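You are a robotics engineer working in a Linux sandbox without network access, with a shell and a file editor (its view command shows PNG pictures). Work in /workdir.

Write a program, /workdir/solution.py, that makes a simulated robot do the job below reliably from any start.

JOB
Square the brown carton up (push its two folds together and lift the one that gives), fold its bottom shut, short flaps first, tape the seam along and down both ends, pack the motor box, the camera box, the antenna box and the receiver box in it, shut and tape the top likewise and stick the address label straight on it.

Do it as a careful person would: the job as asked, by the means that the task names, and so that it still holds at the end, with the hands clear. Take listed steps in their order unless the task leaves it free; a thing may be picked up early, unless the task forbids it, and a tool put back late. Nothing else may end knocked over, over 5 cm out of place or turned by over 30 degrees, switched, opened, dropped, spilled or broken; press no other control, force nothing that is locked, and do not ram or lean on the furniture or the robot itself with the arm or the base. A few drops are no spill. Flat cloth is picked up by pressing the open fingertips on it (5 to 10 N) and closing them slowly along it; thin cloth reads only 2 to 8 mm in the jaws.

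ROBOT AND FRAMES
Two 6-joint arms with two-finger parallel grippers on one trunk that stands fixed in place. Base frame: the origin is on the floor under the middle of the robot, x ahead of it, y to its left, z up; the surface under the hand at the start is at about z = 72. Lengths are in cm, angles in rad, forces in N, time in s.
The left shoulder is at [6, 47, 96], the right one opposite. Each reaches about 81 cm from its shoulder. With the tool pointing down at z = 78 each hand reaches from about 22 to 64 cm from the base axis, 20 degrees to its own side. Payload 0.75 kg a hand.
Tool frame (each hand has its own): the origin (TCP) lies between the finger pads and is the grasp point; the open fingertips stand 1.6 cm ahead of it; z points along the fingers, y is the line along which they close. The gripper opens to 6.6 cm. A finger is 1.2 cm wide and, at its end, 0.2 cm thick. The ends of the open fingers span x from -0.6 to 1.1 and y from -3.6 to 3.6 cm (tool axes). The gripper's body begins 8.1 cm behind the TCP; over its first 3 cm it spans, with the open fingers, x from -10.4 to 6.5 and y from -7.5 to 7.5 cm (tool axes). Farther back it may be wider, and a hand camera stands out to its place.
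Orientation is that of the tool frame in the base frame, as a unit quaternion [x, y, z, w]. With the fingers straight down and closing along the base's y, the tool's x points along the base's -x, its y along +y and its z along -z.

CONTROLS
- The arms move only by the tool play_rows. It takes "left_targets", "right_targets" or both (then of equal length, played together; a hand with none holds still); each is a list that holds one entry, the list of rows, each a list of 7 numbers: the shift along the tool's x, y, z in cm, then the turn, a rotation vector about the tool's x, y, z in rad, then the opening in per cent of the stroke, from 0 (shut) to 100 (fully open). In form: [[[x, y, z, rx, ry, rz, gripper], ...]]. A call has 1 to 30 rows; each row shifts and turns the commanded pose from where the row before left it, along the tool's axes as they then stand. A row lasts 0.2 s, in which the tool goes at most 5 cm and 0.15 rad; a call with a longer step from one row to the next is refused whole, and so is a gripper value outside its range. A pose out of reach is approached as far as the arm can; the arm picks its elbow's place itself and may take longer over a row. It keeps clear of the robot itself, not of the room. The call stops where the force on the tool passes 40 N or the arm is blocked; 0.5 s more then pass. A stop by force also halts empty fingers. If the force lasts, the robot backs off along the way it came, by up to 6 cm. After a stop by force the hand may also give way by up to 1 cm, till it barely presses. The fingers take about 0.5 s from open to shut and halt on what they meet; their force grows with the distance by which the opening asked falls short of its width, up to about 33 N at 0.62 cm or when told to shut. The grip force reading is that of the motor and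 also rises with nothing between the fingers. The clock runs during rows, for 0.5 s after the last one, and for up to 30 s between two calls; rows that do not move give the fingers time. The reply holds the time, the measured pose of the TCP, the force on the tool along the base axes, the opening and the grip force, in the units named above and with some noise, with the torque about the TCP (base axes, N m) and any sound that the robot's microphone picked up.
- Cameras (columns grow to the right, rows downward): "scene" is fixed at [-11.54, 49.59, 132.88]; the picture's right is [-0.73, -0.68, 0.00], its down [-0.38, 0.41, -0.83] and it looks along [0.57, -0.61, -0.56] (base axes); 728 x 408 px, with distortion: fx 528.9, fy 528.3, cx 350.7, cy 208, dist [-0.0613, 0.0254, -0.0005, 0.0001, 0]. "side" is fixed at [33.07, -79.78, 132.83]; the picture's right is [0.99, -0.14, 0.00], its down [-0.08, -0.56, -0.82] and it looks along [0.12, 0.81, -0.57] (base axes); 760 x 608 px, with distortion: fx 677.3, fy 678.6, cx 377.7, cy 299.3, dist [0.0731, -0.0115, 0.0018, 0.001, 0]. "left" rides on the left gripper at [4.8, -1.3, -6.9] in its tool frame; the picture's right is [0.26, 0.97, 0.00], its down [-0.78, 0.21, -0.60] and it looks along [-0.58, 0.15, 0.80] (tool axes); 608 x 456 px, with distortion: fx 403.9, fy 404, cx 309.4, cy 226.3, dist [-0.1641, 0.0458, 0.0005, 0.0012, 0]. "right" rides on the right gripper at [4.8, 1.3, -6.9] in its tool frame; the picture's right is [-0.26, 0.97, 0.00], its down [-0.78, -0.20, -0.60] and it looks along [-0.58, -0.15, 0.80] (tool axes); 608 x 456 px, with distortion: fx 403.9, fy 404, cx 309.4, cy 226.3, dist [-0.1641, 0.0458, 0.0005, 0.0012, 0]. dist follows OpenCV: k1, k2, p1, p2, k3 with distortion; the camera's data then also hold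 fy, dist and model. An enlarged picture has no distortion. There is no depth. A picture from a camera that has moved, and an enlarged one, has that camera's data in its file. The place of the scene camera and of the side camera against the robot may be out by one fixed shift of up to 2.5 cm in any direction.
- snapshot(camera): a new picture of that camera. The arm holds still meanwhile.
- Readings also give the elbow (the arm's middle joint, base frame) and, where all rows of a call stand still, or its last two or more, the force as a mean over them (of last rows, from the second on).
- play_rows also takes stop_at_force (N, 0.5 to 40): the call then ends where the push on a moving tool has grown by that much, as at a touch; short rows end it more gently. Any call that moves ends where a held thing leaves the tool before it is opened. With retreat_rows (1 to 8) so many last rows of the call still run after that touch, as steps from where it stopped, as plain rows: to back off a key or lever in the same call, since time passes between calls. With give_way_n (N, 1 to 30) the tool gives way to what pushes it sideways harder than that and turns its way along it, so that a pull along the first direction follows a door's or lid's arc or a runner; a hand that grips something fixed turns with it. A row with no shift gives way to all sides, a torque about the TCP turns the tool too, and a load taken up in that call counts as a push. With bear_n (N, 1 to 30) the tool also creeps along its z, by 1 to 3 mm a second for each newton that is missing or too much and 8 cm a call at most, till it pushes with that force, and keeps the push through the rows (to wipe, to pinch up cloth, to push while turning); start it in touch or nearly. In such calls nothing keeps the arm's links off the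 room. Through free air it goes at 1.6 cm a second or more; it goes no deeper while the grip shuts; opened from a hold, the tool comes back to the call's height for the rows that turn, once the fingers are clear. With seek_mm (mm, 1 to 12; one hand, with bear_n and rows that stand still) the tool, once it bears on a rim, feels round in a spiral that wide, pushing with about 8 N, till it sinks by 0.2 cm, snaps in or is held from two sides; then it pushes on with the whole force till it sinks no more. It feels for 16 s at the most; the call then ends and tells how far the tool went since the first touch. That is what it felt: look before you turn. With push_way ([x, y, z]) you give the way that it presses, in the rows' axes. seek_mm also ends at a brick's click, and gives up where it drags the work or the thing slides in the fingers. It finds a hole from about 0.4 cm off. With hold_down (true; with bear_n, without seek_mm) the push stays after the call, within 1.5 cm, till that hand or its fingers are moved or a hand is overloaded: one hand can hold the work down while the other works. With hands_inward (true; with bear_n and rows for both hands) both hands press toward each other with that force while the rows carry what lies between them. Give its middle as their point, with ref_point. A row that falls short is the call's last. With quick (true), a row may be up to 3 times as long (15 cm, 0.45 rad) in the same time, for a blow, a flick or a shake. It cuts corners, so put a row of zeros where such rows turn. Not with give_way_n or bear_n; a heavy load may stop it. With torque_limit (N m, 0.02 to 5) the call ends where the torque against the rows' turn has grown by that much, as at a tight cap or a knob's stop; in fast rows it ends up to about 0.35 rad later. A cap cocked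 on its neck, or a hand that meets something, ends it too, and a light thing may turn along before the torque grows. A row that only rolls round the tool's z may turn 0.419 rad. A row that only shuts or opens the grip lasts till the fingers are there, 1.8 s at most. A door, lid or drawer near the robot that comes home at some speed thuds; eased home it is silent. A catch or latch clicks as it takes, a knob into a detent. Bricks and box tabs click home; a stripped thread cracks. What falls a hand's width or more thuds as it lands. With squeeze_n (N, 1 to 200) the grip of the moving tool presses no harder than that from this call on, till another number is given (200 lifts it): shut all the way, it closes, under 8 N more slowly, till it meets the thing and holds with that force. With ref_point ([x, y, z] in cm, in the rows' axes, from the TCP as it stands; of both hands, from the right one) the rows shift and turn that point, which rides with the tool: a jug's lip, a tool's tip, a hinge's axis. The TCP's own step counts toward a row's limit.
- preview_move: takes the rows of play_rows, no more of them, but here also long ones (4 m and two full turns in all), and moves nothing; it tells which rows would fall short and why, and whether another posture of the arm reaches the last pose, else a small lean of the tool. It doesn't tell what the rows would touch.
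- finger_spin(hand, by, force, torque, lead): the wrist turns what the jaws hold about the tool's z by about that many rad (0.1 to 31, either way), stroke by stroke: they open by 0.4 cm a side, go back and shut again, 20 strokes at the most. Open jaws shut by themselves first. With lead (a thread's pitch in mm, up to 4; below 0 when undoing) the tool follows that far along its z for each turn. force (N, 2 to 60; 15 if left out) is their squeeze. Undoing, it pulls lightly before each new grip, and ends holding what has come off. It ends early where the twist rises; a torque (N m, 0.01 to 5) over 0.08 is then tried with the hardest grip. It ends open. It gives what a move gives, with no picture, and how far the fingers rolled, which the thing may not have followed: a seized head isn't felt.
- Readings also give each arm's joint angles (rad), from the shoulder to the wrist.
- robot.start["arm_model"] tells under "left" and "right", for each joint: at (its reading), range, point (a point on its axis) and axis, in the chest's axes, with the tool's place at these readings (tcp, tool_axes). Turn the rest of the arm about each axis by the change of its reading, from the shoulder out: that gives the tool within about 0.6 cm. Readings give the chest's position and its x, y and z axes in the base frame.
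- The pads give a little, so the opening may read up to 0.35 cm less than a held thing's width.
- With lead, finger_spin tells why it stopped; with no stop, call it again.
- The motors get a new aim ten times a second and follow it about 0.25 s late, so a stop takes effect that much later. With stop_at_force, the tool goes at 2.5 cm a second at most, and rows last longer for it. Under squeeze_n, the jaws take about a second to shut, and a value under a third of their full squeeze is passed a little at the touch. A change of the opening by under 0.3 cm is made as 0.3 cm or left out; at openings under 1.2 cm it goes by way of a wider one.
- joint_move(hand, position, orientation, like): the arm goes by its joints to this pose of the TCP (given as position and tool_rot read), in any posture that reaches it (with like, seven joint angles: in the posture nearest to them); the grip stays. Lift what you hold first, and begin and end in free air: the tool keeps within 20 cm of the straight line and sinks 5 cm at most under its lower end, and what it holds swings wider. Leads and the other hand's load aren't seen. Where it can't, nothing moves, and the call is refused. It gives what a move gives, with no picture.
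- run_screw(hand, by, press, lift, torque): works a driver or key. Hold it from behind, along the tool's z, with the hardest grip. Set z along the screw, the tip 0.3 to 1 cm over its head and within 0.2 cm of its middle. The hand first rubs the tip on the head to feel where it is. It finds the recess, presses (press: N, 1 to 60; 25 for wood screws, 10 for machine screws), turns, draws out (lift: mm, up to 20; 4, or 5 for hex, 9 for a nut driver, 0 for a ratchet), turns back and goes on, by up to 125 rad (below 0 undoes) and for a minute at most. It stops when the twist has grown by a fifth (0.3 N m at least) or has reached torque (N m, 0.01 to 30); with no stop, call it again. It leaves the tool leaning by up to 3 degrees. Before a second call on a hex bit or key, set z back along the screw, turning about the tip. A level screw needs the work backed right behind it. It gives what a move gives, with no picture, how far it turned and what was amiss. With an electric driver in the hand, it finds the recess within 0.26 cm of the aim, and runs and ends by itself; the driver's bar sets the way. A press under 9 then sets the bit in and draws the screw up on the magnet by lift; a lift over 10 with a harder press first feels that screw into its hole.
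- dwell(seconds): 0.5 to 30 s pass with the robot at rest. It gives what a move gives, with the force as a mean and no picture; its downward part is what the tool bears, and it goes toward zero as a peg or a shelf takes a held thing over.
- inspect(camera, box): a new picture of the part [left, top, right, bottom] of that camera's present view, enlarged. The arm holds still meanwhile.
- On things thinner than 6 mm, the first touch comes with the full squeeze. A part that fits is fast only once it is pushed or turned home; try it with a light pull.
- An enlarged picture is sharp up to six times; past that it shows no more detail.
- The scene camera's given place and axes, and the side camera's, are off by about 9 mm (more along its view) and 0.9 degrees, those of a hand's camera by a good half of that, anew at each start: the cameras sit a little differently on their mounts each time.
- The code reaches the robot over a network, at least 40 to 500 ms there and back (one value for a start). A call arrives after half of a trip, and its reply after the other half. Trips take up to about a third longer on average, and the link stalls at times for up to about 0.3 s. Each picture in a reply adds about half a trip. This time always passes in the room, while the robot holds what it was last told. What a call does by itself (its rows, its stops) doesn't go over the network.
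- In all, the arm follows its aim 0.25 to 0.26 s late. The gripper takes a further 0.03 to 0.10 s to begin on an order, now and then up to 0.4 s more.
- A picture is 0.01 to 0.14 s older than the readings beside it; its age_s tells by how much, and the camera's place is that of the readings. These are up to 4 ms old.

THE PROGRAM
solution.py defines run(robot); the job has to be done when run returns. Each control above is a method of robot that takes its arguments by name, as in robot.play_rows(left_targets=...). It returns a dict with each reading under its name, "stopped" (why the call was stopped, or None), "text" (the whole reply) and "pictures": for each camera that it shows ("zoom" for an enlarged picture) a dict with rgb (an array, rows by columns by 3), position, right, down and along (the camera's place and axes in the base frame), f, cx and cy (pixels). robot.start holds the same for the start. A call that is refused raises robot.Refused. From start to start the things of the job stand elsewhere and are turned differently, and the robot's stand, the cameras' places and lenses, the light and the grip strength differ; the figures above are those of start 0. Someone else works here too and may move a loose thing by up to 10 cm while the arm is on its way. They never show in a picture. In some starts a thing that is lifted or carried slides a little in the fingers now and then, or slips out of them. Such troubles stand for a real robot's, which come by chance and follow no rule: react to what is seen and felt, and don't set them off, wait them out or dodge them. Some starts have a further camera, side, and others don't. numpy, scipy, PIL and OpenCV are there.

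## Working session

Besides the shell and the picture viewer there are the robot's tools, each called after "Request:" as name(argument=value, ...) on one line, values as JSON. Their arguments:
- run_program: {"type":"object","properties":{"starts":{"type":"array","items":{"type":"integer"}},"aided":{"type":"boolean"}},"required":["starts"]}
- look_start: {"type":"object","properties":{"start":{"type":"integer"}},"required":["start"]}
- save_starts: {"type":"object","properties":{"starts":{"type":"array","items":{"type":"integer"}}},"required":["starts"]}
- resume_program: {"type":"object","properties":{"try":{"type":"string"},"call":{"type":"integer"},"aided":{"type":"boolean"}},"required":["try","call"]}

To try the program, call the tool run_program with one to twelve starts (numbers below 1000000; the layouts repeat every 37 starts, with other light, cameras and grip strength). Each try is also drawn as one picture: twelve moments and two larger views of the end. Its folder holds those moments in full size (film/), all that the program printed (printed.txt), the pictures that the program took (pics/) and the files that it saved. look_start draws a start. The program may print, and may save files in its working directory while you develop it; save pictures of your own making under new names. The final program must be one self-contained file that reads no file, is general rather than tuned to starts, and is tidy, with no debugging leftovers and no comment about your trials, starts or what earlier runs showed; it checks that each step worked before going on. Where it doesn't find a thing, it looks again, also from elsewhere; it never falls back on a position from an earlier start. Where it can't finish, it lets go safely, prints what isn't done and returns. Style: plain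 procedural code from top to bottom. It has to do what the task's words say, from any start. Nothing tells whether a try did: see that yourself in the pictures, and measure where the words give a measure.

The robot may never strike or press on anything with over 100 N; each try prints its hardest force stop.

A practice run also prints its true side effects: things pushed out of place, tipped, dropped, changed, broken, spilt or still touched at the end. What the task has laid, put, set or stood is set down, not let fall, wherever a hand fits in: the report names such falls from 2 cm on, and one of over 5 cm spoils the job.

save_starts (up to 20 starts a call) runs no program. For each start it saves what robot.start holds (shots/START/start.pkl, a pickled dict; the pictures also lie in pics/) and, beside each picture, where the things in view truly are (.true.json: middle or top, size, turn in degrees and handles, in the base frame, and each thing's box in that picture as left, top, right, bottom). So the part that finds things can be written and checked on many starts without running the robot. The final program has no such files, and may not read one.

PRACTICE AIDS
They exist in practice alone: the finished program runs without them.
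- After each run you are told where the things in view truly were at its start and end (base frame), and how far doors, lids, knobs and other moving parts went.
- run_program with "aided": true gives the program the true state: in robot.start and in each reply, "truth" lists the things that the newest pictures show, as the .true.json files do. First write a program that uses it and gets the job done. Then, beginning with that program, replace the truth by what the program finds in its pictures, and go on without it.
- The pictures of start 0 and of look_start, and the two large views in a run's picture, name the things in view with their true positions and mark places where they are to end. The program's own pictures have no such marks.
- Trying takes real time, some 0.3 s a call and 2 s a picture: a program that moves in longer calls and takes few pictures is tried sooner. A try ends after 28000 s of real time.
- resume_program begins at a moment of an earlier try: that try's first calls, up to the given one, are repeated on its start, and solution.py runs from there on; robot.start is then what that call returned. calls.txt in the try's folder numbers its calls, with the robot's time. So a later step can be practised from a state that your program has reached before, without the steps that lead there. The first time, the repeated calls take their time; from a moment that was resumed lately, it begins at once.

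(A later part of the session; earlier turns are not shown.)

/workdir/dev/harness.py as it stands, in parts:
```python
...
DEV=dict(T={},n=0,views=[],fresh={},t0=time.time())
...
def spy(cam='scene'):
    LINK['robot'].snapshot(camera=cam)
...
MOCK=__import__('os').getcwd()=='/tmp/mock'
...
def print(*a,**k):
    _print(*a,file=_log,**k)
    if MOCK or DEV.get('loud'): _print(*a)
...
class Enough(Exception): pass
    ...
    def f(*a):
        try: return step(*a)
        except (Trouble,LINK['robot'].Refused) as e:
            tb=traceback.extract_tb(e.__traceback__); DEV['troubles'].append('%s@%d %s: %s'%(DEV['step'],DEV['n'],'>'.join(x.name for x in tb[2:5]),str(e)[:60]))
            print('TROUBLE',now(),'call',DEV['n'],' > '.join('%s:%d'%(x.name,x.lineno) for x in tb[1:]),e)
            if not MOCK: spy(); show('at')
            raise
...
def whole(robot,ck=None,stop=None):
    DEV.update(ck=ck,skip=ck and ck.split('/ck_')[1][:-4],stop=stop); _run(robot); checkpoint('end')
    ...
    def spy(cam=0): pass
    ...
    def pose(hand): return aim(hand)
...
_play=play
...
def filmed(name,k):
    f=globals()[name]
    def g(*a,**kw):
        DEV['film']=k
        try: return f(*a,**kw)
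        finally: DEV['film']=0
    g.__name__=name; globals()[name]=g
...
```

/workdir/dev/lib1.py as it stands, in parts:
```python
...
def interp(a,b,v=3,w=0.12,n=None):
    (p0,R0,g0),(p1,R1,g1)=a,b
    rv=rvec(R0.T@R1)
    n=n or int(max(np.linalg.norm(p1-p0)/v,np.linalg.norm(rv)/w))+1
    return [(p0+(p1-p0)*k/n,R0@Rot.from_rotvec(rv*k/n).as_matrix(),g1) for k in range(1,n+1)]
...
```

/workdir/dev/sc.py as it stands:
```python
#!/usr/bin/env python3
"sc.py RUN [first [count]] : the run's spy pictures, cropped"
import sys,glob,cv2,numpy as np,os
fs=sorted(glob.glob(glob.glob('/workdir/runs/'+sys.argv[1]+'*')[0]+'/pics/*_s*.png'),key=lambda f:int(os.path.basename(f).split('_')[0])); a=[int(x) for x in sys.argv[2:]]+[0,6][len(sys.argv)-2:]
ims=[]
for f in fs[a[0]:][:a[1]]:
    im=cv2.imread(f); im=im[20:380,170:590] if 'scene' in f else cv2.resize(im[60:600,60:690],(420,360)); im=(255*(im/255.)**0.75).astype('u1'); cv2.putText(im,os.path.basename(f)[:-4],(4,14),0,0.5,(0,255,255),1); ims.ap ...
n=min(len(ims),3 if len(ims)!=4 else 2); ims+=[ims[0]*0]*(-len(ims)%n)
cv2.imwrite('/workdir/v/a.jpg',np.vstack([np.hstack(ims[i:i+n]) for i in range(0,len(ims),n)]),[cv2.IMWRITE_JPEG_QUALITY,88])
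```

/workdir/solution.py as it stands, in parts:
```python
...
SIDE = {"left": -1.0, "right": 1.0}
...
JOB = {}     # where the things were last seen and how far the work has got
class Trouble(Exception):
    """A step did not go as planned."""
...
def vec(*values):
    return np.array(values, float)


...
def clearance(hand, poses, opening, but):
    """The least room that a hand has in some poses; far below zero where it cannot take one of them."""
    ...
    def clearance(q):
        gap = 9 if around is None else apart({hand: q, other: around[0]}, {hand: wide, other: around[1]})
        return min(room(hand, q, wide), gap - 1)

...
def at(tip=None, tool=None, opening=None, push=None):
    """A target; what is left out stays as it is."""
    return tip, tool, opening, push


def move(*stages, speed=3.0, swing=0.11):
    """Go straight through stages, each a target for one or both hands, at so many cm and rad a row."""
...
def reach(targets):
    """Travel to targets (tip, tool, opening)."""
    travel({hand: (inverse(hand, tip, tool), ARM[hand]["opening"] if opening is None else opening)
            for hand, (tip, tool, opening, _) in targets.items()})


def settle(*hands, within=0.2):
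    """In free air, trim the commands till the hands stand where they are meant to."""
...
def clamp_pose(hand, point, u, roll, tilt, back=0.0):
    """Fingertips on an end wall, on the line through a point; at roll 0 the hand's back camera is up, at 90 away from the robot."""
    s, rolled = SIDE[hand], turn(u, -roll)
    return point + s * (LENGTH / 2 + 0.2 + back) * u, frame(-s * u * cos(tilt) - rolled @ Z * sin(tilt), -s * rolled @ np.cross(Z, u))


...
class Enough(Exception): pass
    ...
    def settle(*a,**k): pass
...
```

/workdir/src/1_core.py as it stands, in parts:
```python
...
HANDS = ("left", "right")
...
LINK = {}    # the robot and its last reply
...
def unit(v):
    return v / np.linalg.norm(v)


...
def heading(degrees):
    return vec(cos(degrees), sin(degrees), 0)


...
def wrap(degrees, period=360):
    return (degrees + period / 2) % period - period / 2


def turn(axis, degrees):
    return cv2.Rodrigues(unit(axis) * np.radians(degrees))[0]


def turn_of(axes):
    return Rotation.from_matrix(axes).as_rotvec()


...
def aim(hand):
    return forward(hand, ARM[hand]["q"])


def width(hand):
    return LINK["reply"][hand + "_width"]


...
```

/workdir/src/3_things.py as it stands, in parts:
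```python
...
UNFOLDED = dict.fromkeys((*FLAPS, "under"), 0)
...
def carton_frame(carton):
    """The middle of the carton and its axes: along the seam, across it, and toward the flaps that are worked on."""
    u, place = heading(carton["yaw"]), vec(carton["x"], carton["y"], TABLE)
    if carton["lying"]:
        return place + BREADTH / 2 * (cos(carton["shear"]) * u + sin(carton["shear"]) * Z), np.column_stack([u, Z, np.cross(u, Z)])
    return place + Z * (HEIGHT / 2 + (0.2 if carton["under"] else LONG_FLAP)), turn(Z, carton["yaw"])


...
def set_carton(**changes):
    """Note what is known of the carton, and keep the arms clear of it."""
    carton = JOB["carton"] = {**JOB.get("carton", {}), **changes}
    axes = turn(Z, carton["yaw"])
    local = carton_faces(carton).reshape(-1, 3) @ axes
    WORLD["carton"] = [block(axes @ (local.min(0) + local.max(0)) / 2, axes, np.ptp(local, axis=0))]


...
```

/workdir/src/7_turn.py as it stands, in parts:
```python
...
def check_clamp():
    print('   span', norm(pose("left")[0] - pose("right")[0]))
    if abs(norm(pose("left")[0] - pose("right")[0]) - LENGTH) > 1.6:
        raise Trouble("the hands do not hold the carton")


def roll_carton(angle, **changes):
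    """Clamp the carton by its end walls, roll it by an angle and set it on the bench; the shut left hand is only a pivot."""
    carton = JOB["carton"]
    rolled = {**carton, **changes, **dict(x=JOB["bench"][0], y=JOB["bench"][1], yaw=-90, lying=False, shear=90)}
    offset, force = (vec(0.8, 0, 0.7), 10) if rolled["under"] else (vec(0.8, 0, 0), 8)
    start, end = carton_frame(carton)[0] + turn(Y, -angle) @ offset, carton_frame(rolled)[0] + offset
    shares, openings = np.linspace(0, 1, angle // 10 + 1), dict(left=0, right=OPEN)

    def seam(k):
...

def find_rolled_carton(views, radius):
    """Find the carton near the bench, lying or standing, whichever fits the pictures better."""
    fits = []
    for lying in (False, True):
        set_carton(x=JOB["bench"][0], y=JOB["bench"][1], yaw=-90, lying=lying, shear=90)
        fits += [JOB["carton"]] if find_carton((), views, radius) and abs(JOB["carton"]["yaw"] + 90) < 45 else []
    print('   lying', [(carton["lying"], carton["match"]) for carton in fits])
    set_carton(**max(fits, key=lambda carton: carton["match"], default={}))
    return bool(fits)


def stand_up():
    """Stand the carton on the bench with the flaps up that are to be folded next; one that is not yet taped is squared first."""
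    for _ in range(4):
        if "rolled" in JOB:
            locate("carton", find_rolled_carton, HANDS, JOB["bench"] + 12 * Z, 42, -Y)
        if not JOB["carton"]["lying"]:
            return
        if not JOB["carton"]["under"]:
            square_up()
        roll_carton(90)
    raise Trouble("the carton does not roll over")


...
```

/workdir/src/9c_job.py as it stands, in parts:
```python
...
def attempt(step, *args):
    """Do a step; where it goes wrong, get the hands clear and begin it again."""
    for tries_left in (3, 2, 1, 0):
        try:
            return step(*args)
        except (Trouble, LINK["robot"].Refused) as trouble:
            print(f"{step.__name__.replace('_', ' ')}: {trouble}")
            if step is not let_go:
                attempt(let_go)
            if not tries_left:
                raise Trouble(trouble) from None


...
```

```bash
cd /workdir; W=200 dev/lg 128_start11 ways | head -50; cd dev; python3 sc.py 128_start11 8 18
```

```text
ways {'left': (12, 7, 22), 'right': (12, 7, -35)} [2.28, 2.15]
film 356 [47.0, -11.1, 84.6] 90.0 90 S 88.2 l [38.7 2.5 83.8] e[-0. -0.1 -0.1] r [ 38.8 -24.3 84.3] e[0.5 0.2 0.3]
film 359 [47.0, -11.1, 84.6] 90.0 90 S 88.2 l [38.7 1.2 83.7] e[-0. -0.1 -0.2] r [ 38.2 -23.2 83.9] e[-0.1 -0.1 -0.1]
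film 361 [47.0, -11.1, 84.7] 91.0 90 S 88.2 l [38.2 0.3 83.8] e[-0.5 -0.5 -0.1] r [ 38.2 -22.4 83.8] e[-0.2 0.4 -0.1]
film 363 [47.1, -11.1, 84.7] 91.0 90 S 88.2 l [38.2 0.3 83.8] e[-0.5 -0.5 -0.1] r [ 38.2 -22.4 83.9] e[-0.1 0.4 -0.1]
film 365 [47.0, -11.2, 85.3] 91.0 90 S 88.2 l [38.2 0.3 84.5] e[-0.5 -0.6 -0.4] r [ 38.1 -22.3 84.6] e[-0.2 0.4 -0.4]
film 367 [46.9, -11.1, 85.9] 91.0 90 S 88.2 l [38.1 0.3 85.1] e[-0.6 -0.5 -0.4] r [ 38. -22.3 85.1] e[-0.3 0.4 -0.4]
span 22.59398424518668
film 369 [46.8, -11.2, 89.2] 91.0 90 S 88.2 l [37.9 0.2 88.5] e[-0.8 -0.6 -0.4] r [ 37.9 -22.3 88.4] e[-0.4 0.4 -0.5]
film 371 [46.8, -11.0, 89.6] 92.0 83 S 88.2 l [37.9 0.2 89.5] e[-0.8 -0.6 -0.5] r [ 38.1 -22.3 90.1] e[-0.2 0.4 0.1]
film 373 [46.6, -11.1, 88.0] 92.0 73 S 88.2 l [37.9 0.2 89.6] e[-0.9 -0.6 -0.4] r [ 38.1 -22.3 90. ] e[-0.3 0.4 -0. ]
film 375 [46.1, -11.2, 86.5] 92.0 63 S 88.2 l [38. 0.2 89.7] e[-0.8 -0.7 -0.3] r [ 38.2 -22.5 90. ] e[-0.4 0.3 -0. ]
film 377 [45.5, -11.2, 85.1] 92.0 53 S 88.2 l [38.2 0.1 89.7] e[-0.8 -0.7 -0.3] r [ 38.3 -22.5 89.9] e[-0.3 0.2 -0.1]
film 379 [44.5, -11.3, 83.9] 92.0 43 S 88.2 l [38.3 0. 89.7] e[-0.7 -0.8 -0.3] r [ 38.3 -22.6 89.9] e[-0.4 0.1 -0.1]
film 381 [43.5, -11.2, 82.7] 90.0 32 S 88.2 l [38.8 0.2 89.7] e[-0.2 -0.6 -0.3] r [ 38.2 -22.4 89.6] e[-0.6 0.3 -0.4]
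film 383 [42.1, -11.1, 81.9] 90.0 22 S 88.2 l [38.7 0.2 89.7] e[-0.4 -0.6 -0.3] r [ 38.3 -22.5 89.6] e[-0.6 0.3 -0.4]
film 385 [40.6, -11.1, 81.3] 90.0 12 S 88.2 l [38.7 0.2 89.5] e[-0.5 -0.6 -0.5] r [ 38.3 -22.5 89.6] e[-0.6 0.3 -0.4]
film 387 [39.2, -11.1, 81.0] 90.0 3 S 88.2 l [38.7 0.3 89.5] e[-0.5 -0.5 -0.5] r [ 38.4 -22.5 89.6] e[-0.7 0.2 -0.4]
film 389 [37.6, -11.1, 81.0] 90.0 8 S 88.2 l [38.7 0.2 89.4] e[-0.6 -0.6 -0.6] r [ 38.6 -22.6 89.7] e[-0.5 0.2 -0.3]
film 391 [36.1, -11.0, 81.4] 90.0 19 S 88.2 l [38.8 0.3 89.6] e[-0.6 -0.5 -0.4] r [ 38.6 -22.6 89.8] e[-0.6 0.2 -0.2]
film 393 [34.9, -11.0, 81.8] 90.0 28 S 88.2 l [39. 0.3 89.5] e[-0.4 -0.5 -0.5] r [ 38.8 -22.6 89.7] e[-0.5 0.1 -0.3]
film 395 [33.6, -11.0, 82.6] 89.0 38 S 88.2 l [39.1 0.3 89.5] e[-0.4 -0.5 -0.5] r [ 39. -22.7 89.6] e[-0.4 0. -0.4]
film 397 [38.8, -11.1, 72.2] 80.0 0 S 88.2 l [37.2 -1.2 90. ] e[-2.3 -2. 0. ] r [ 37.9 -21.2 89.7] e[-1.5 1.6 -0.3]
film 399 [38.8, -11.1, 72.2] 80.0 0 S 88.2 l [37.2 -1.3 90.2] e[-2.4 -2.1 0.2] r [ 38.2 -21.3 89.8] e[-1.3 1.5 -0.2]
film 401 [38.8, -11.1, 72.2] 80.0 0 S 88.2 l [37.5 -1.3 90.1] e[-2.2 -2.1 0.1] r [ 38.4 -21.1 90.3] e[-1.2 1.7 0.3]
film 403 [38.8, -11.1, 72.2] 80.0 0 S 88.2 l [37.4 -1.3 90.2] e[-2.3 -2.1 0.2] r [ 38.6 -21. 90.3] e[-1.1 1.7 0.3]
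film 405 [38.8, -11.1, 72.2] 80.0 0 S 88.2 l [37.6 -1.3 90.3] e[-2.1 -2.1 0.3] r [ 38.7 -20.9 90.4] e[-1.1 1.8 0.4]
film 407 [38.6, -11.1, 72.2] 79.0 0 S 88.2 l [37.8 -1.4 88.3] e[-2. -2.2 1. ] r [ 39.2 -20.7 88.5] e[-0.6 2.1 1.2]
714.7 STOP stopped in row 3 (right hand): the force on the tool passed its limit at 40 N (the readings are from after the stop); the commanded pose is now the measured one
TROUBLE 714.7 call 408 turn_over:1516 > g:2246 > roll_carton:1411 > move:414 > play:2238 > play:376 stopped in row 3 (right hand): the force on the tool passed its limit at 40 N (the readings are from
turn over: stopped in row 3 (right hand): the force on the tool passed its limit at 40 N (the readings are from after the stop); the commanded pose is now the measured one
carton [38.6, -11.1, 72.2] 79.0 0 Bt=-0.7 Ft~1.8 Lt=0 Rt=-0
Stopped, because stopped in row 3 (right hand): the force on the tool passed its limit at 40 N (the readings are from after the stop); the commanded pose is now the measured one. Not done: packing the
CHECKPOINT end call 412 t=720.2 real=523
```

View /workdir/v/a.jpg

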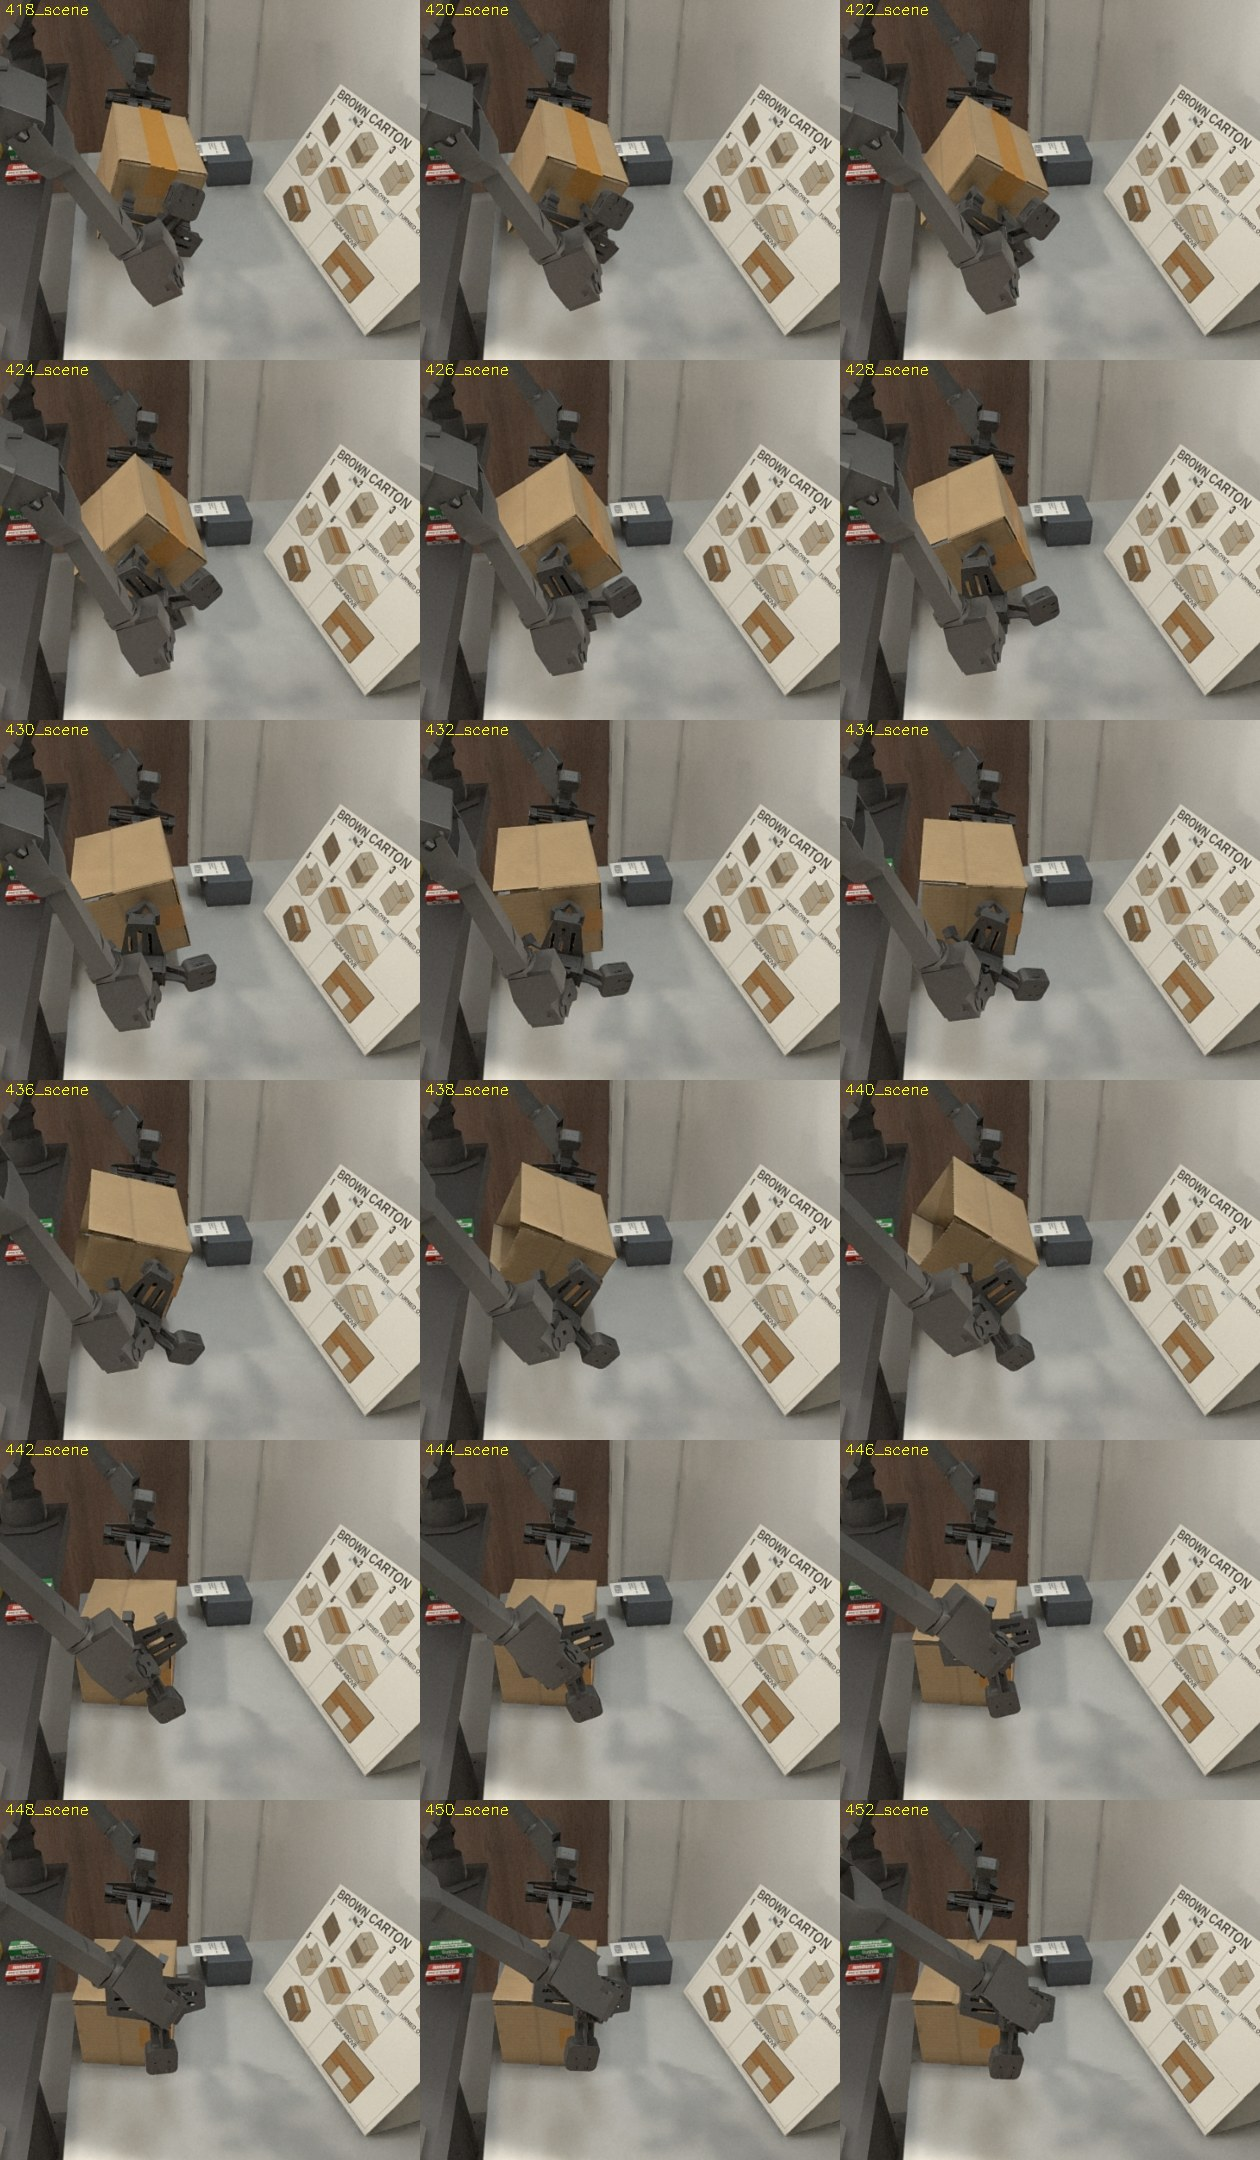

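```bash
cd /workdir; python3 -c "
import cv2,numpy as np,glob
fs=[glob.glob('runs/128_start11/pics/%d_*.png'%n) for n in (430,436,440)]
print(fs)
ims=[cv2.imread(f[0]) for f in fs]
print(ims[0].shape)
ims=[cv2.resize(i[130:400,230:520] if i.shape[0]>500 else i[60:330,200:490],None,fx=2.2,fy=2.2,interpolation=cv2.INTER_CUBIC) for i in ims]
cv2.imwrite('v/a.jpg',np.hstack(ims))
"; cat dev/sc.py; grep -n "^35[0-9]\|^36[0-9]" runs/127_start11/calls.txt | cut -c1-150
```

```text
[['runs/128_start11/pics/430_scene.png'], ['runs/128_start11/pics/436_scene.png'], ['runs/128_start11/pics/440_scene.png']]
(408, 728, 3)
#!/usr/bin/env python3
"sc.py RUN [first [count]] : the run's spy pictures, cropped"
import sys,glob,cv2,numpy as np,os
fs=sorted(glob.glob(glob.glob('/workdir/runs/'+sys.argv[1]+'*')[0]+'/pics/*_s*.png'),key=lambda f:int(os.path.basename(f).split('_')[0])); a=[int(x) for x in sys.argv[2:]]+[0,6][len(sys.argv)-2:]
ims=[]
for f in fs[a[0]:][:a[1]]:
    im=cv2.imread(f); im=im[20:380,170:590] if 'scene' in f else cv2.resize(im[60:600,60:690],(420,360)); im=(255*(im/255.)**0.75).astype('u1'); cv2.putText(im,os.path.basename(f)[:-4],(4,14),0,0.5,(0,255,255),1); ims.append(im)
n=min(len(ims),3 if len(ims)!=4 else 2); ims+=[ims[0]*0]*(-len(ims)%n)
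cv2.imwrite('/workdir/v/a.jpg',np.vstack([np.hstack(ims[i:i+n]) for i in range(0,len(ims),n)]),[cv2.IMWRITE_JPEG_QUALITY,88])
350:350 664.2 s play_rows
351:351 664.3 s snapshot
352:352 664.5 s snapshot
353:353 673.1 s play_rows
354:354 674.8 s play_rows
355:355 675.8 s play_rows
356:356 676.6 s play_rows
357:357 679.9 s play_rows
358:358 686.6 s play_rows
359:359 693.2 s play_rows
360:360 694.7 s play_rows
361:361 694.8 s snapshot
362:362 696.1 s play_rows
363:363 698.1 s play_rows
364:364 700.2 s play_rows
365:365 704.7 s play_rows
366:366 705.7 s play_rows
367:367 705.9 s snapshot
368:368 706.1 s snapshot
369:369 710.7 s snapshot
```

View /workdir/v/a.jpg

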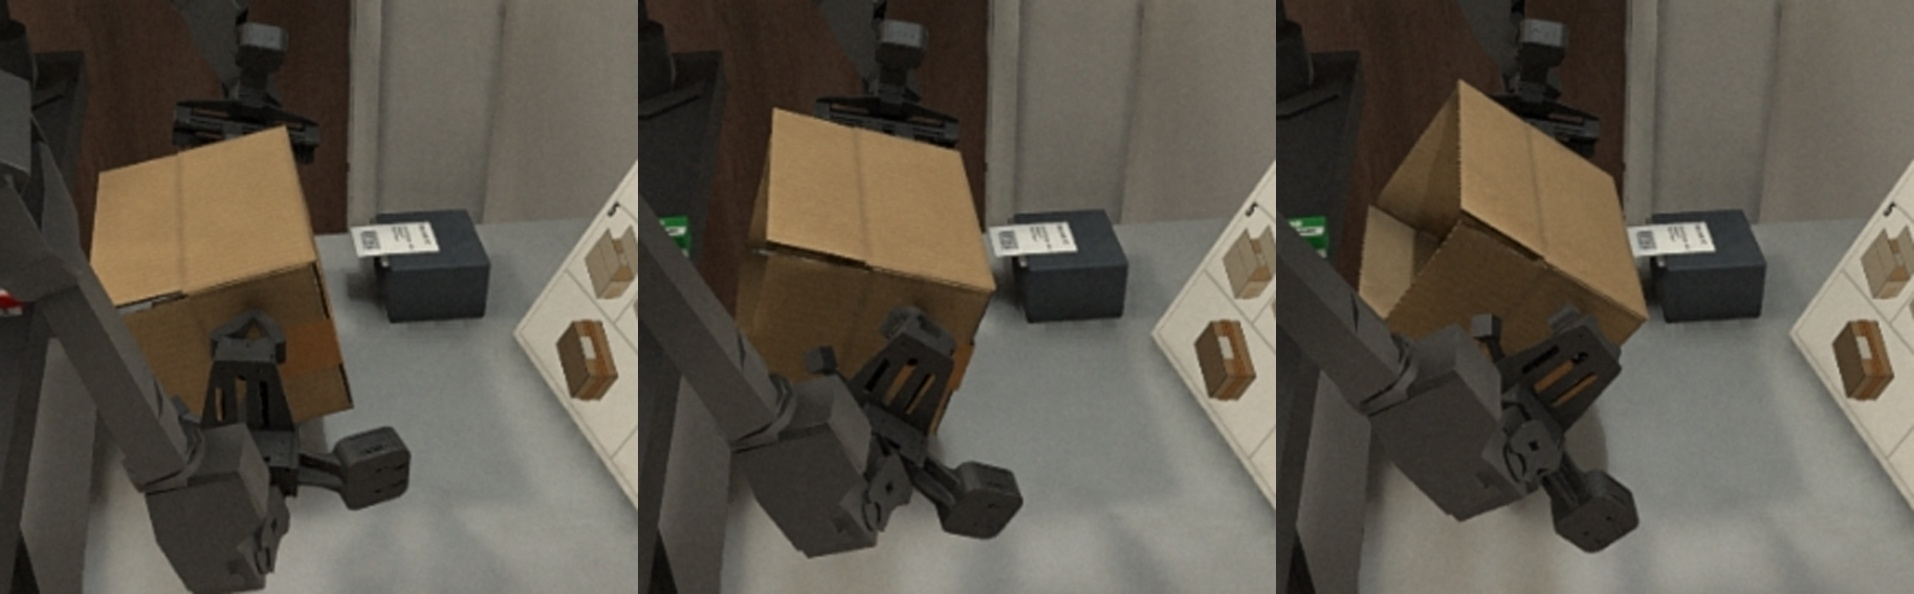

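```bash
cd /workdir; cat > dev/m1.py <<'P'
def rolled_log():
    T=DEV['T']; c=np.array(T['brown carton']['centre']); f=np.array(T['brown carton inside top']['centre']); yaw=T['brown carton']['yaw']; u=heading(wrap(yaw+90,180)-90)
    d=f-c; d=d-u*(d@u); a=np.degrees(np.arctan2(4.6,7.65)); n=turn(u,a)@unit(d); n2=turn(u,-a)@unit(d)
    r=LINK['reply']
    return 'd',d.round(1),*[f"{h[0]} rel{(pose(h)[0]-c).round(1)} F{np.round(r[h+'_contact_force'])} T{np.round(r[h+'_wrist_torque'],1)} ro{np.degrees(turn_of(aim(h)[1].T@pose(h)[1])).round(1)} w{width(h)}" for h in HANDS]
def play(tracks,**o):
    k=DEV.get('film')
    if not k or MOCK or o: return _play(tracks,**o)
    n=max(len(t) for t in tracks.values())
    cuts=[0,n] if n<40 else [0,30,*range(39,min(n,50))]
    for i,j in zip(cuts,cuts[1:]):
        _play({h:t[i:j] or t[-1:] for h,t in tracks.items()}); T=DEV['T']
        spy(); c=T['brown carton']
        print('   film',j,c['centre'],c['yaw'],c['tilt'],*rolled_log()[2:])
    if n>=40: raise SystemExit
def main(robot):
    filmed('roll_carton',3); whole(robot,'127_start11/ck_turn_over1.pkl','pack_box1')
P
dev/mk dev/m1.py
```

```text
15:17:17
```

Request:
resume_program(try="127_start11", call=349, aided=true)

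```text
start 11: the program ran to its end; ended at 676 s after 7 calls; force stops 0; side effects: ct motor is still touched; ct camera is still touched; ct antenna is still touched; ct receiver is still touched; picture: runs/129_start11/film.png
truly, at the start (base frame, cm): brown carton middle [40.4, -14.9, 72.2], turned -78.0 degrees; motor box middle [29.4, 2.7, 74.0], turned 117.0 degrees; brown carton inside top [36.0, -15.8, 79.8], turned -78.0 degrees; camera box middle [43.8, 14.9, 73.8], turned -172.0 degrees; antenna box middle [42.1, 7.1, 73.4], turned 12.0 degrees; receiver box middle [40.8, 0.7, 73.2], turned 2.0 degrees; address label middle [55.0, 7.9, 79.5], turned -91.0 degrees; brown carton back bottom flap middle [34.8, -31.4, 73.1], turned to 0.0 degrees (shut 90.0, open 0.0); brown carton back wall middle [43.5, -29.6, 73.1], turned to 178.0 degrees (shut 90.0, open 0.0); brown carton right bottom flap middle [35.9, -34.8, 72.4], turned to -0.0 degrees (shut 90.0, open 0.0); brown carton front bottom flap middle [31.7, -16.7, 72.2], turned to 0.0 degrees (shut 90.0, open 0.0); brown carton right wall middle [44.2, -33.0, 72.4], turned to 2.0 degrees (shut 90.0, open 0.0); brown carton left bottom flap middle [31.4, -13.2, 72.8], turned to 0.0 degrees (shut 90.0, open 0.0); brown carton left wall middle [39.7, -11.5, 72.8], turned to 2.0 degrees (shut 90.0, open 0.0); brown carton back top flap middle [52.2, -27.7, 73.1], turned to 0.0 degrees (shut 90.0, open 0.0); brown carton right top flap middle [52.5, -31.2, 72.4], turned to -0.0 degrees (shut 90.0, open 0.0)
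truly, at the end (base frame, cm): brown carton middle [47.0, -11.1, 84.6], turned 90.0 degrees; motor box middle [3.5, -4.7, 85.3], turned 90.0 degrees; brown carton inside top [39.3, -11.2, 89.1], turned 90.0 degrees; camera box middle [3.9, 4.6, 85.1], turned 180.0 degrees; antenna box middle [13.8, 4.6, 84.7], turned 1.0 degrees; receiver box middle [13.4, -4.7, 84.5], turned 0.0 degrees; address label middle [55.0, 7.9, 79.5], turned -91.0 degrees; brown carton right wall middle [39.2, 0.3, 84.6], turned to 88.2 degrees (shut 90.0, open 0.0); brown carton left wall middle [39.3, -22.1, 84.6], turned to 88.2 degrees (shut 90.0, open 0.0); brown carton right bottom flap middle [39.1, -3.5, 88.8], turned to 98.5 degrees (shut 90.0, open 0.0); brown carton left bottom flap middle [39.4, -18.3, 89.0], turned to 94.5 degrees (shut 90.0, open 0.0); brown carton right top flap middle [39.2, 0.3, 76.2], turned to -0.0 degrees (shut 90.0, open 0.0); brown carton left top flap middle [39.3, -22.1, 76.2], turned to 0.0 degrees (shut 90.0, open 0.0); brown carton back bottom flap middle [35.4, -10.7, 89.7], turned to 90.6 degrees (shut 90.0, open 0.0); brown carton front bottom flap middle [43.2, -11.1, 89.7], turned to 90.5 degrees (shut 90.0, open 0.0); brown carton back wall middle [31.6, -10.7, 84.6], turned to 91.8 degrees (shut 90.0, open 0.0)
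truly, parts that move: brown carton back bottom flap turns from 90 (shut) to 0 (open) degrees: 0 at the start, 0 to 90.6 on the way, 90.6 at the end; brown carton back wall turns from 90 (shut) to 0 (open) degrees: 178 at the start, 91.8 to 178 on the way, 91.8 at the end; brown carton right bottom flap turns from 90 (shut) to 0 (open) degrees: -0 at the start, -0 to 98.5 on the way, 98.5 at the end; brown carton front bottom flap turns from 90 (shut) to 0 (open) degrees: 0 at the start, 0 to 90.5 on the way, 90.5 at the end; brown carton right wall turns from 90 (shut) to 0 (open) degrees: 2 at the start, 2 to 88.2 on the way, 88.2 at the end; brown carton left bottom flap turns from 90 (shut) to 0 (open) degrees: 0 at the start, 0 to 94.5 on the way, 94.5 at the end; brown carton left wall turns from 90 (shut) to 0 (open) degrees: 2 at the start, 2 to 88.2 on the way, 88.2 at the end; brown carton back top flap turns from 90 (shut) to 0 (open) degrees: 0 at the start, -0.9 to 0 on the way, -0.9 at the end
2, in play
    print('   film',j,c['centre'],c['yaw'],c['tilt'],*rolled_log()[2:])
                                                      ~~~~~~~~~~^^
  File "solution.py", line 2260, in rolled_log
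    T=DEV['T']; c=np.array(T['brown carton']['centre']); f=np.array(T['brown carton inside top']['centre']); yaw=T['brown carton']['yaw']; u=heading(wrap(yaw+90,180)-90)
                                                                    ~^^^^^^^^^^^^^^^^^^^^^^^^^^^
KeyError: 'brown carton inside top'

END turn_over1 t 675.7 calls 356 real 15
```

```bash
cd /workdir; W=260 dev/lg 129_start11 ways | head -50
```

```text
ways {'left': (12, 7, 22), 'right': (12, 7, -35)} [2.28, 2.15]
carton [47.0, -11.1, 84.6] 90.0 90 Bb=90.6 Fb=90.5 Lb=94.5 Rb=98.5
Traceback (most recent call last):
File "solution.py", line 2164, in run
try: main(robot)
~~~~^^^^^^^
File "solution.py", line 2275, in main
filmed('roll_carton',3); whole(robot,'127_start11/ck_turn_over1.pkl','pack_box1')
~~~~~^^^^^^^^^^^^^^^^^^^^^^^^^^^^^^^^^^^^^^^^^^^^^^^^^^^
File "solution.py", line 2162, in whole
DEV.update(ck=ck,skip=ck and ck.split('/ck_')[1][:-4],stop=stop); _run(robot); checkpoint('end')
~~~~^^^^^^^
File "solution.py", line 2053, in run
steps[0][1]()
~~~~~~~~~~~^^
File "solution.py", line 2040, in pack_boxes
attempt(turn_over)
~~~~~~~^^^^^^^^^^^
File "solution.py", line 2145, in attempt
try: return _attempt(_noting(step),*a)
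~~~~~~~~^^^^^^^^^^^^^^^^^^
File "solution.py", line 2011, in attempt
return step(*args)
File "solution.py", line 2151, in f
try: return step(*a)
~~~~^^^^
File "solution.py", line 1516, in turn_over
roll_carton(180, **{**UNFOLDED, "under": 90})
~~~~~~~~~~~^^^^^^^^^^^^^^^^^^^^^^^^^^^^^^^^^^
File "solution.py", line 2246, in g
try: return f(*a,**kw)
~^^^^^^^^^
File "solution.py", line 1405, in roll_carton
move(stage(0, back=2))
~~~~^^^^^^^^^^^^^^^^^^
File "solution.py", line 414, in move
play(tracks)
~~~~^^^^^^^^
File "solution.py", line 2272, in play
print(' film',j,c['centre'],c['yaw'],c['tilt'],*rolled_log()[2:])
~~~~~~~~~~^^
File "solution.py", line 2260, in rolled_log
T=DEV['T']; c=np.array(T['brown carton']['centre']); f=np.array(T['brown carton inside top']['centre']); yaw=T['brown carton']['yaw']; u=heading(wrap(yaw+90,180)-90)
~^^^^^^^^^^^^^^^^^^^^^^^^^^^
KeyError: 'brown carton inside top'
```

```bash
cd /workdir; ls runs/127_start11 | grep -v "view_\|ck_"; ls runs/128_start11 | grep -v "view_\|ck_"; sed -i "s/^    T=DEV\['T'\]; c=np.array(T\['brown carton'\]\['centre'\]); f=.*/    T=DEV['T']; c=np.array(T['brown carton']['centre'])/; /d=f-c/d; s/return 'd',d.round(1),/return 0,0,[T['brown carton %s bottom flap'%s]['now'] for s in ('left','right','front','back')],/" dev/m1.py; dev/mk dev/m1.py
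```

```text
calls.txt
film
film.png
log.txt
pics
printed.txt
solution.py
calls.txt
film
film.png
log.txt
pics
printed.txt
solution.py
15:18:20
```

Request:
resume_program(try="127_start11", call=349, aided=true)

```text
start 11: the program ran to its end; ended at 702 s after 36 calls; force stops 0; side effects: ct motor is still touched; ct camera is still touched; ct antenna is still touched; ct receiver is still touched; picture: runs/130_start11/film.png
truly, at the start (base frame, cm): brown carton middle [40.4, -14.9, 72.2], turned -78.0 degrees; motor box middle [29.4, 2.7, 74.0], turned 117.0 degrees; brown carton inside top [36.0, -15.8, 79.8], turned -78.0 degrees; camera box middle [43.8, 14.9, 73.8], turned -172.0 degrees; antenna box middle [42.1, 7.1, 73.4], turned 12.0 degrees; receiver box middle [40.8, 0.7, 73.2], turned 2.0 degrees; address label middle [55.0, 7.9, 79.5], turned -91.0 degrees; brown carton back bottom flap middle [34.8, -31.4, 73.1], turned to 0.0 degrees (shut 90.0, open 0.0); brown carton back wall middle [43.5, -29.6, 73.1], turned to 178.0 degrees (shut 90.0, open 0.0); brown carton right bottom flap middle [35.9, -34.8, 72.4], turned to -0.0 degrees (shut 90.0, open 0.0); brown carton front bottom flap middle [31.7, -16.7, 72.2], turned to 0.0 degrees (shut 90.0, open 0.0); brown carton right wall middle [44.2, -33.0, 72.4], turned to 2.0 degrees (shut 90.0, open 0.0); brown carton left bottom flap middle [31.4, -13.2, 72.8], turned to 0.0 degrees (shut 90.0, open 0.0); brown carton left wall middle [39.7, -11.5, 72.8], turned to 2.0 degrees (shut 90.0, open 0.0); brown carton back top flap middle [52.2, -27.7, 73.1], turned to 0.0 degrees (shut 90.0, open 0.0); brown carton right top flap middle [52.5, -31.2, 72.4], turned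 to -0.0 degrees (shut 90.0, open 0.0)
truly, at the end (base frame, cm): brown carton middle [43.9, -10.4, 72.2], turned 80.0 degrees; motor box middle [3.5, -4.7, 85.3], turned 90.0 degrees; brown carton inside top [48.3, -11.2, 79.8], turned 80.0 degrees; camera box middle [3.9, 4.6, 85.1], turned 180.0 degrees; antenna box middle [13.8, 4.6, 84.7], turned 1.0 degrees; receiver box middle [13.4, -4.7, 84.5], turned 0.0 degrees; address label middle [55.0, 7.9, 79.5], turned -91.0 degrees; brown carton back top flap middle [35.3, -8.4, 87.6], turned to -0.4 degrees (shut 90.0, open 0.0); brown carton right top flap middle [37.6, 2.3, 79.8], turned to -0.0 degrees (shut 90.0, open 0.0); brown carton left wall middle [42.0, -21.2, 79.9], turned to 88.2 degrees (shut 90.0, open 0.0); brown carton left top flap middle [33.6, -19.7, 79.9], turned to 0.1 degrees (shut 90.0, open 0.0); brown carton back wall middle [44.0, -9.9, 87.5], turned to 91.8 degrees (shut 90.0, open 0.0); brown carton right wall middle [45.9, 0.8, 79.9], turned to 88.2 degrees (shut 90.0, open 0.0); brown carton right bottom flap middle [49.6, -3.7, 80.0], turned to 93.6 degrees (shut 90.0, open 0.0); brown carton back bottom flap middle [49.0, -10.8, 83.7], turned to 90.4 degrees (shut 90.0, open 0.0); brown carton front top flap middle [35.2, -8.8, 72.2], turned to 1.0 degrees (shut 90.0, open 0.0)
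truly, parts that move: brown carton back bottom flap turns from 90 (shut) to 0 (open) degrees: 0 at the start, 0 to 90.6 on the way, 90.4 at the end; brown carton back wall turns from 90 (shut) to 0 (open) degrees: 178 at the start, 91.8 to 178 on the way, 91.8 at the end; brown carton right bottom flap turns from 90 (shut) to 0 (open) degrees: -0 at the start, -0 to 98.5 on the way, 93.6 at the end; brown carton front bottom flap turns from 90 (shut) to 0 (open) degrees: 0 at the start, 0 to 90.5 on the way, 90.4 at the end; brown carton right wall turns from 90 (shut) to 0 (open) degrees: 2 at the start, 2 to 88.2 on the way, 88.2 at the end; brown carton left bottom flap turns from 90 (shut) to 0 (open) degrees: 0 at the start, 0 to 94.5 on the way, 92.8 at the end; brown carton left wall turns from 90 (shut) to 0 (open) degrees: 2 at the start, 2 to 88.2 on the way, 88.2 at the end; brown carton back top flap turns from 90 (shut) to 0 (open) degrees: 0 at the start, -0.9 to 0 on the way, -0.4 at the end
```

```bash
cd /workdir; W=260 dev/lg 130_start11 ways | head -50
```

```text
ways {'left': (12, 7, 22), 'right': (12, 7, -35)} [2.28, 2.15]
film 2 [47.0, -11.1, 84.6] 90.0 90 [94.5, 98.5, 90.5, 90.6] l rel[-8.5 13.7 -0.9] F[-7. 5. 7.] T[ 0.3 -0. 0. ] ro[-0.2 0.1 -0.2] w0.0 r rel[ -8.2 -13.2 -0.3] F[-6. -1. 5.] T[0.2 0. 0.2] ro[-0.1 0.1 -0.2] w6.56
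film 13 [46.8, -11.2, 85.9] 91.0 90 [94.5, 98.1, 90.4, 90.6] l rel[-8.9 11.4 -0.7] F[ 9. 0. -13.] T[-0.3 0.1 -0.1] ro[1. 0.6 0.2] w0.0 r rel[ -8.6 -11.3 -0.5] F[ 9. -5. -12.] T[-0. -0. -0.4] ro[-0. 0.3 -0.2] w6.6
span 22.618320633856282
film 30 [39.1, -11.0, 81.2] 90.0 3 [93.5, 95.8, 90.4, 90.5] l rel[-0.3 11.4 8.5] F[ 1. 7. -10.] T[-0.3 0.1 -0. ] ro[ 0.1 0.4 -0.5] w0.0 r rel[ -0.6 -11.4 8.6] F[ 7. -8. -11.] T[ 0.3 -0.1 0.2] ro[ 0.7 1.2 -0.6] w6.6
film 39 [34.9, -10.9, 82.1] 90.0 28 [93.2, 94.9, 90.4, 90.5] l rel[ 4.2 11.4 7.7] F[ 0. 8. -10.] T[-0.2 0.1 -0. ] ro[ 0.1 0.4 -0.3] w0.0 r rel[ 4.1 -11.5 7.7] F[ -1. -10. -8.] T[ 0.4 -0.1 -0.1] ro[ 1. 0.5 -0.7] w6.56
film 40 [34.5, -10.9, 82.3] 90.0 32 [93.1, 94.6, 90.4, 90.5] l rel[ 4.6 11.4 7.5] F[ 2. 6. -10.] T[-0.1 0. 0.1] ro[ 0.2 0.1 -0.3] w0.0 r rel[ 4.5 -11.5 7.5] F[ 0. -9. -9.] T[ 0.4 -0. -0.1] ro[ 0.9 0.5 -0.9] w6.56
film 41 [34.0, -10.9, 82.6] 90.0 35 [93.0, 94.3, 90.4, 90.5] l rel[ 5.1 11.4 7.1] F[ 2. 8. -11.] T[-0.2 0.1 -0.1] ro[ 0.2 0.5 -0.3] w0.0 r rel[ 4.9 -11.5 7.1] F[-1. -8. -8.] T[ 0.4 -0. -0. ] ro[ 1. 0.5 -0.8] w6.56
film 42 [34.9, -10.9, 82.1] 90.0 29 [92.9, 94.0, 90.4, 90.5] l rel[ 4.2 11.4 7.7] F[ 2. 6. -9.] T[-0.2 0.1 -0. ] ro[ 0.2 0.1 -0.2] w0.0 r rel[ 4.1 -11.6 7.7] F[-0. -9. -9.] T[ 0.4 0. -0.1] ro[ 0.9 0.3 -0.8] w6.56
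film 43 [42.6, -10.6, 81.5] 92.0 20 [92.9, 94.0, 90.4, 90.4] l rel[-3.5 11.1 8.3] F[ 0. 8. -9.] T[-0.1 0.1 -0. ] ro[ 0.3 -0.1 -0.2] w0.0 r rel[ -3.5 -11.9 8.3] F[ 0. -9. -9.] T[ 0.4 0. -0. ] ro[ 0.9 0.2 -0.7] w6.56
film 44 [43.9, -10.4, 72.2] 80.0 0 [92.8, 93.6, 90.4, 90.4] l rel[-6. 9.8 17.9] F[ 1. -1. -7.] T[ 0. -0.1 -0.2] ro[1.5 0.1 0.7] w0.0 r rel[ -5.8 -10.8 17.7] F[-2. 1. -8.] T[0.3 0. 0. ] ro[ 2.4 1.6 -1.3] w6.56
film 45 [43.9, -10.4, 72.2] 80.0 0 [92.8, 93.6, 90.4, 90.4] l rel[-6.3 9.4 18.1] F[-0. -1. -7.] T[-0.1 0. 0.1] ro[ 2. -0.1 0.8] w0.0 r rel[ -5.9 -10.8 17.7] F[-0. -0. -9.] T[0.3 0. 0.1] ro[ 2.5 1.6 -1.6] w6.56
film 46 [43.9, -10.4, 72.2] 80.0 0 [92.8, 93.6, 90.4, 90.4] l rel[-6.2 9.5 18.1] F[ 0. -1. -7.] T[-0.1 0. 0.1] ro[1.7 0. 0.7] w0.0 r rel[ -5.8 -10.8 17.8] F[ 0. -1. -9.] T[0.2 0. 0. ] ro[ 2.3 1.3 -1.5] w6.56
film 47 [43.9, -10.4, 72.2] 80.0 0 [92.8, 93.6, 90.4, 90.4] l rel[-6.2 9.4 18.2] F[-0. -1. -7.] T[ 0.1 -0. 0.3] ro[ 1.9 -0.3 0.8] w0.0 r rel[ -5.6 -10.8 17.9] F[-0. -0. -8.] T[0.2 0. 0. ] ro[ 2.1 1.1 -1.6] w6.56
film 48 [43.9, -10.4, 72.2] 80.0 0 [92.8, 93.6, 90.4, 90.4] l rel[-6.1 9.4 18.3] F[-0. -0. -8.] T[-0.2 0.1 -0.1] ro[ 1.8 -0.1 0.8] w0.0 r rel[ -5.5 -10.8 17.9] F[ 0. -1. -8.] T[0.3 0.1 0. ] ro[ 2. 1. -1.6] w6.56
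film 49 [43.9, -10.4, 72.2] 80.0 0 [92.8, 93.6, 90.4, 90.4] l rel[-6.1 9.4 18.3] F[ 1. -0. -7.] T[-0.2 0.1 -0.1] ro[ 1.8 -0.5 0.9] w0.0 r rel[ -5.5 -10.9 17.9] F[-1. -0. -8.] T[0.2 0. 0. ] ro[ 1.8 1.1 -1.4] w6.56
carton [43.9, -10.4, 72.2] 80.0 0 Bt=-0.4 Ft~1.8 Lt=0.1 Rt=-0
```

```bash
cd /workdir; python3 - <<'P'
s=open('src/7_turn.py').read()
a=s.index('def roll_carton'); b=s.index('def find_rolled_carton')
new='''def roll_carton(hang, **changes):
    """Give the carton a quarter roll away from the robot and set it on the bench.

    The shut hands clamp its end walls at `hang` from its middle, as it is to end: straight above its weight, which so helps the roll.
    """
    carton = JOB["carton"]
    rolled = {**carton, **changes, **dict(x=JOB["bench"][0], y=JOB["bench"][1], yaw=-90, lying=not carton["lying"], shear=90)}
    start = carton_frame(carton)[0] + turn(Z, carton["yaw"] + 90) @ turn(Y, -90) @ hang
    end, shares, force = carton_frame(rolled)[0] + hang, np.linspace(0, 1, 9), 9

    def seam(k):
        return heading(carton["yaw"] - k * (carton["yaw"] + 90))

    def hold(hand, way, k, height=None, back=0.2):
        (roll, by, tilt), point = way, start + k * (end - start)
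        point[2] = height or point[2]
        return clamp_pose(hand, point, seam(k), roll + k * by, tilt, back)

    def merit(hand, way):
        ends = [[hold(hand, way, k), hold(hand, way, k, back=3), hold(hand, way, k, point[2] + 5, 3)] for k, point in enumerate((start, end))]
        rooms = [clearance(hand, poses, 0, ("carton",)) for poses in (*ends, [hold(hand, way, k, 89) for k in shares[::2]])]
        return min(*rooms, 2.5) - 0.004 * abs(way[0]) + 0.008 * way[1] - 0.01 * way[2]

    def stage(k, height=None, back=0.2, pushing=0):
        return {hand: at(*hold(hand, ways[hand], k, height, back), 0, -SIDE[hand] * pushing * seam(k)) for hand in HANDS}

    options = list(itertools.product((0, -25, -50, 25), ROLLS, (10, 22, 35)))
    ways = {hand: max(options, key=partial(merit, hand)) for hand in HANDS}
    print('   ways', ways, [merit(hand, ways[hand]) for hand in HANDS])
    if min(merit(hand, ways[hand]) for hand in HANDS) < -1.5:
        raise Trouble("the hands have no room to roll the carton")
    reach(stage(0, start[2] + 5, 3))
    move(stage(0, back=2))
    settle(*HANDS)
    move(stage(0), *[stage(0, pushing=force)] * 3, stage(0, start[2] + 1.5, pushing=force), speed=0.6)
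    check_clamp()
    set_carton(**rolled)
    JOB["rolled"] = True
    heights = np.interp(shares, (0, 0.5), (start[2] + 2, 89))
    move(*[stage(k, height, pushing=force) for k, height in zip(shares, heights)], *[stage(1, 89, pushing=force)] * 6, speed=1.0, swing=0.09)
    move(stage(1, end[2] + 1.2, pushing=force), speed=1.2)
    check_clamp()
    move(*[stage(1, pushing=force)] * 2, *[stage(1)] * 2, stage(1, back=1.5), speed=0.6)
    move(stage(1, back=3), stage(1, end[2] + 5, 3.5))


ROLLS = (0,)


'''
s=s[:a]+new+s[b:]
s=s.replace("        roll_carton(90)\n","        roll_carton(3.3 * Z)\n")
s=s.replace('''        roll_carton(180, **{**UNFOLDED, "under": 90})''','''        roll_carton(vec(-1.1, 0, 3), **{**UNFOLDED, "under": 90})''')
open('src/7_turn.py','w').write(s)
P
grep -n "def carton_frame" -A16 src/3_things.py; FILM="roll_carton:4" dev/r 127_start11/ck_turn_over1.pkl pack_box1; sed -i 's/for tries_left in (3, 2, 1, 0):/for tries_left in (0,):/' solution.py
```

```text
51:def carton_frame(carton):
52-    """The middle of the carton and its axes: along the seam, across it, and toward the flaps that are worked on."""
53-    u, place = heading(carton["yaw"]), vec(carton["x"], carton["y"], TABLE)
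54-    if carton["lying"]:
55-        return place + BREADTH / 2 * (cos(carton["shear"]) * u + sin(carton["shear"]) * Z), np.column_stack([u, Z, np.cross(u, Z)])
56-    return place + Z * (HEIGHT / 2 + (0.2 if carton["under"] else LONG_FLAP)), turn(Z, carton["yaw"])
57-
58-
59-def carton_faces(carton):
60-    """The walls and flaps as quadrangles; a flap's angle is 0 in line with its wall and 90 when shut."""
61-    slant = heading(carton["shear"]) * BREADTH / 2
62-    folds = [X * LENGTH / 2 * a + slant * b for a, b in ((-1, -1), (1, -1), (1, 1), (-1, 1), (-1, -1))]
63-    faces = []
64-    for a, b, depth, flap in zip(folds, folds[1:], (LONG_FLAP, SHORT_FLAP) * 2, FLAPS):
65-        along = unit(b - a)
66-        inward = vec(-along[1], along[0], 0)
67-        faces.append([a - Z * HEIGHT / 2, b - Z * HEIGHT / 2, b + Z * HEIGHT / 2, a + Z * HEIGHT / 2])
15:21:57
```

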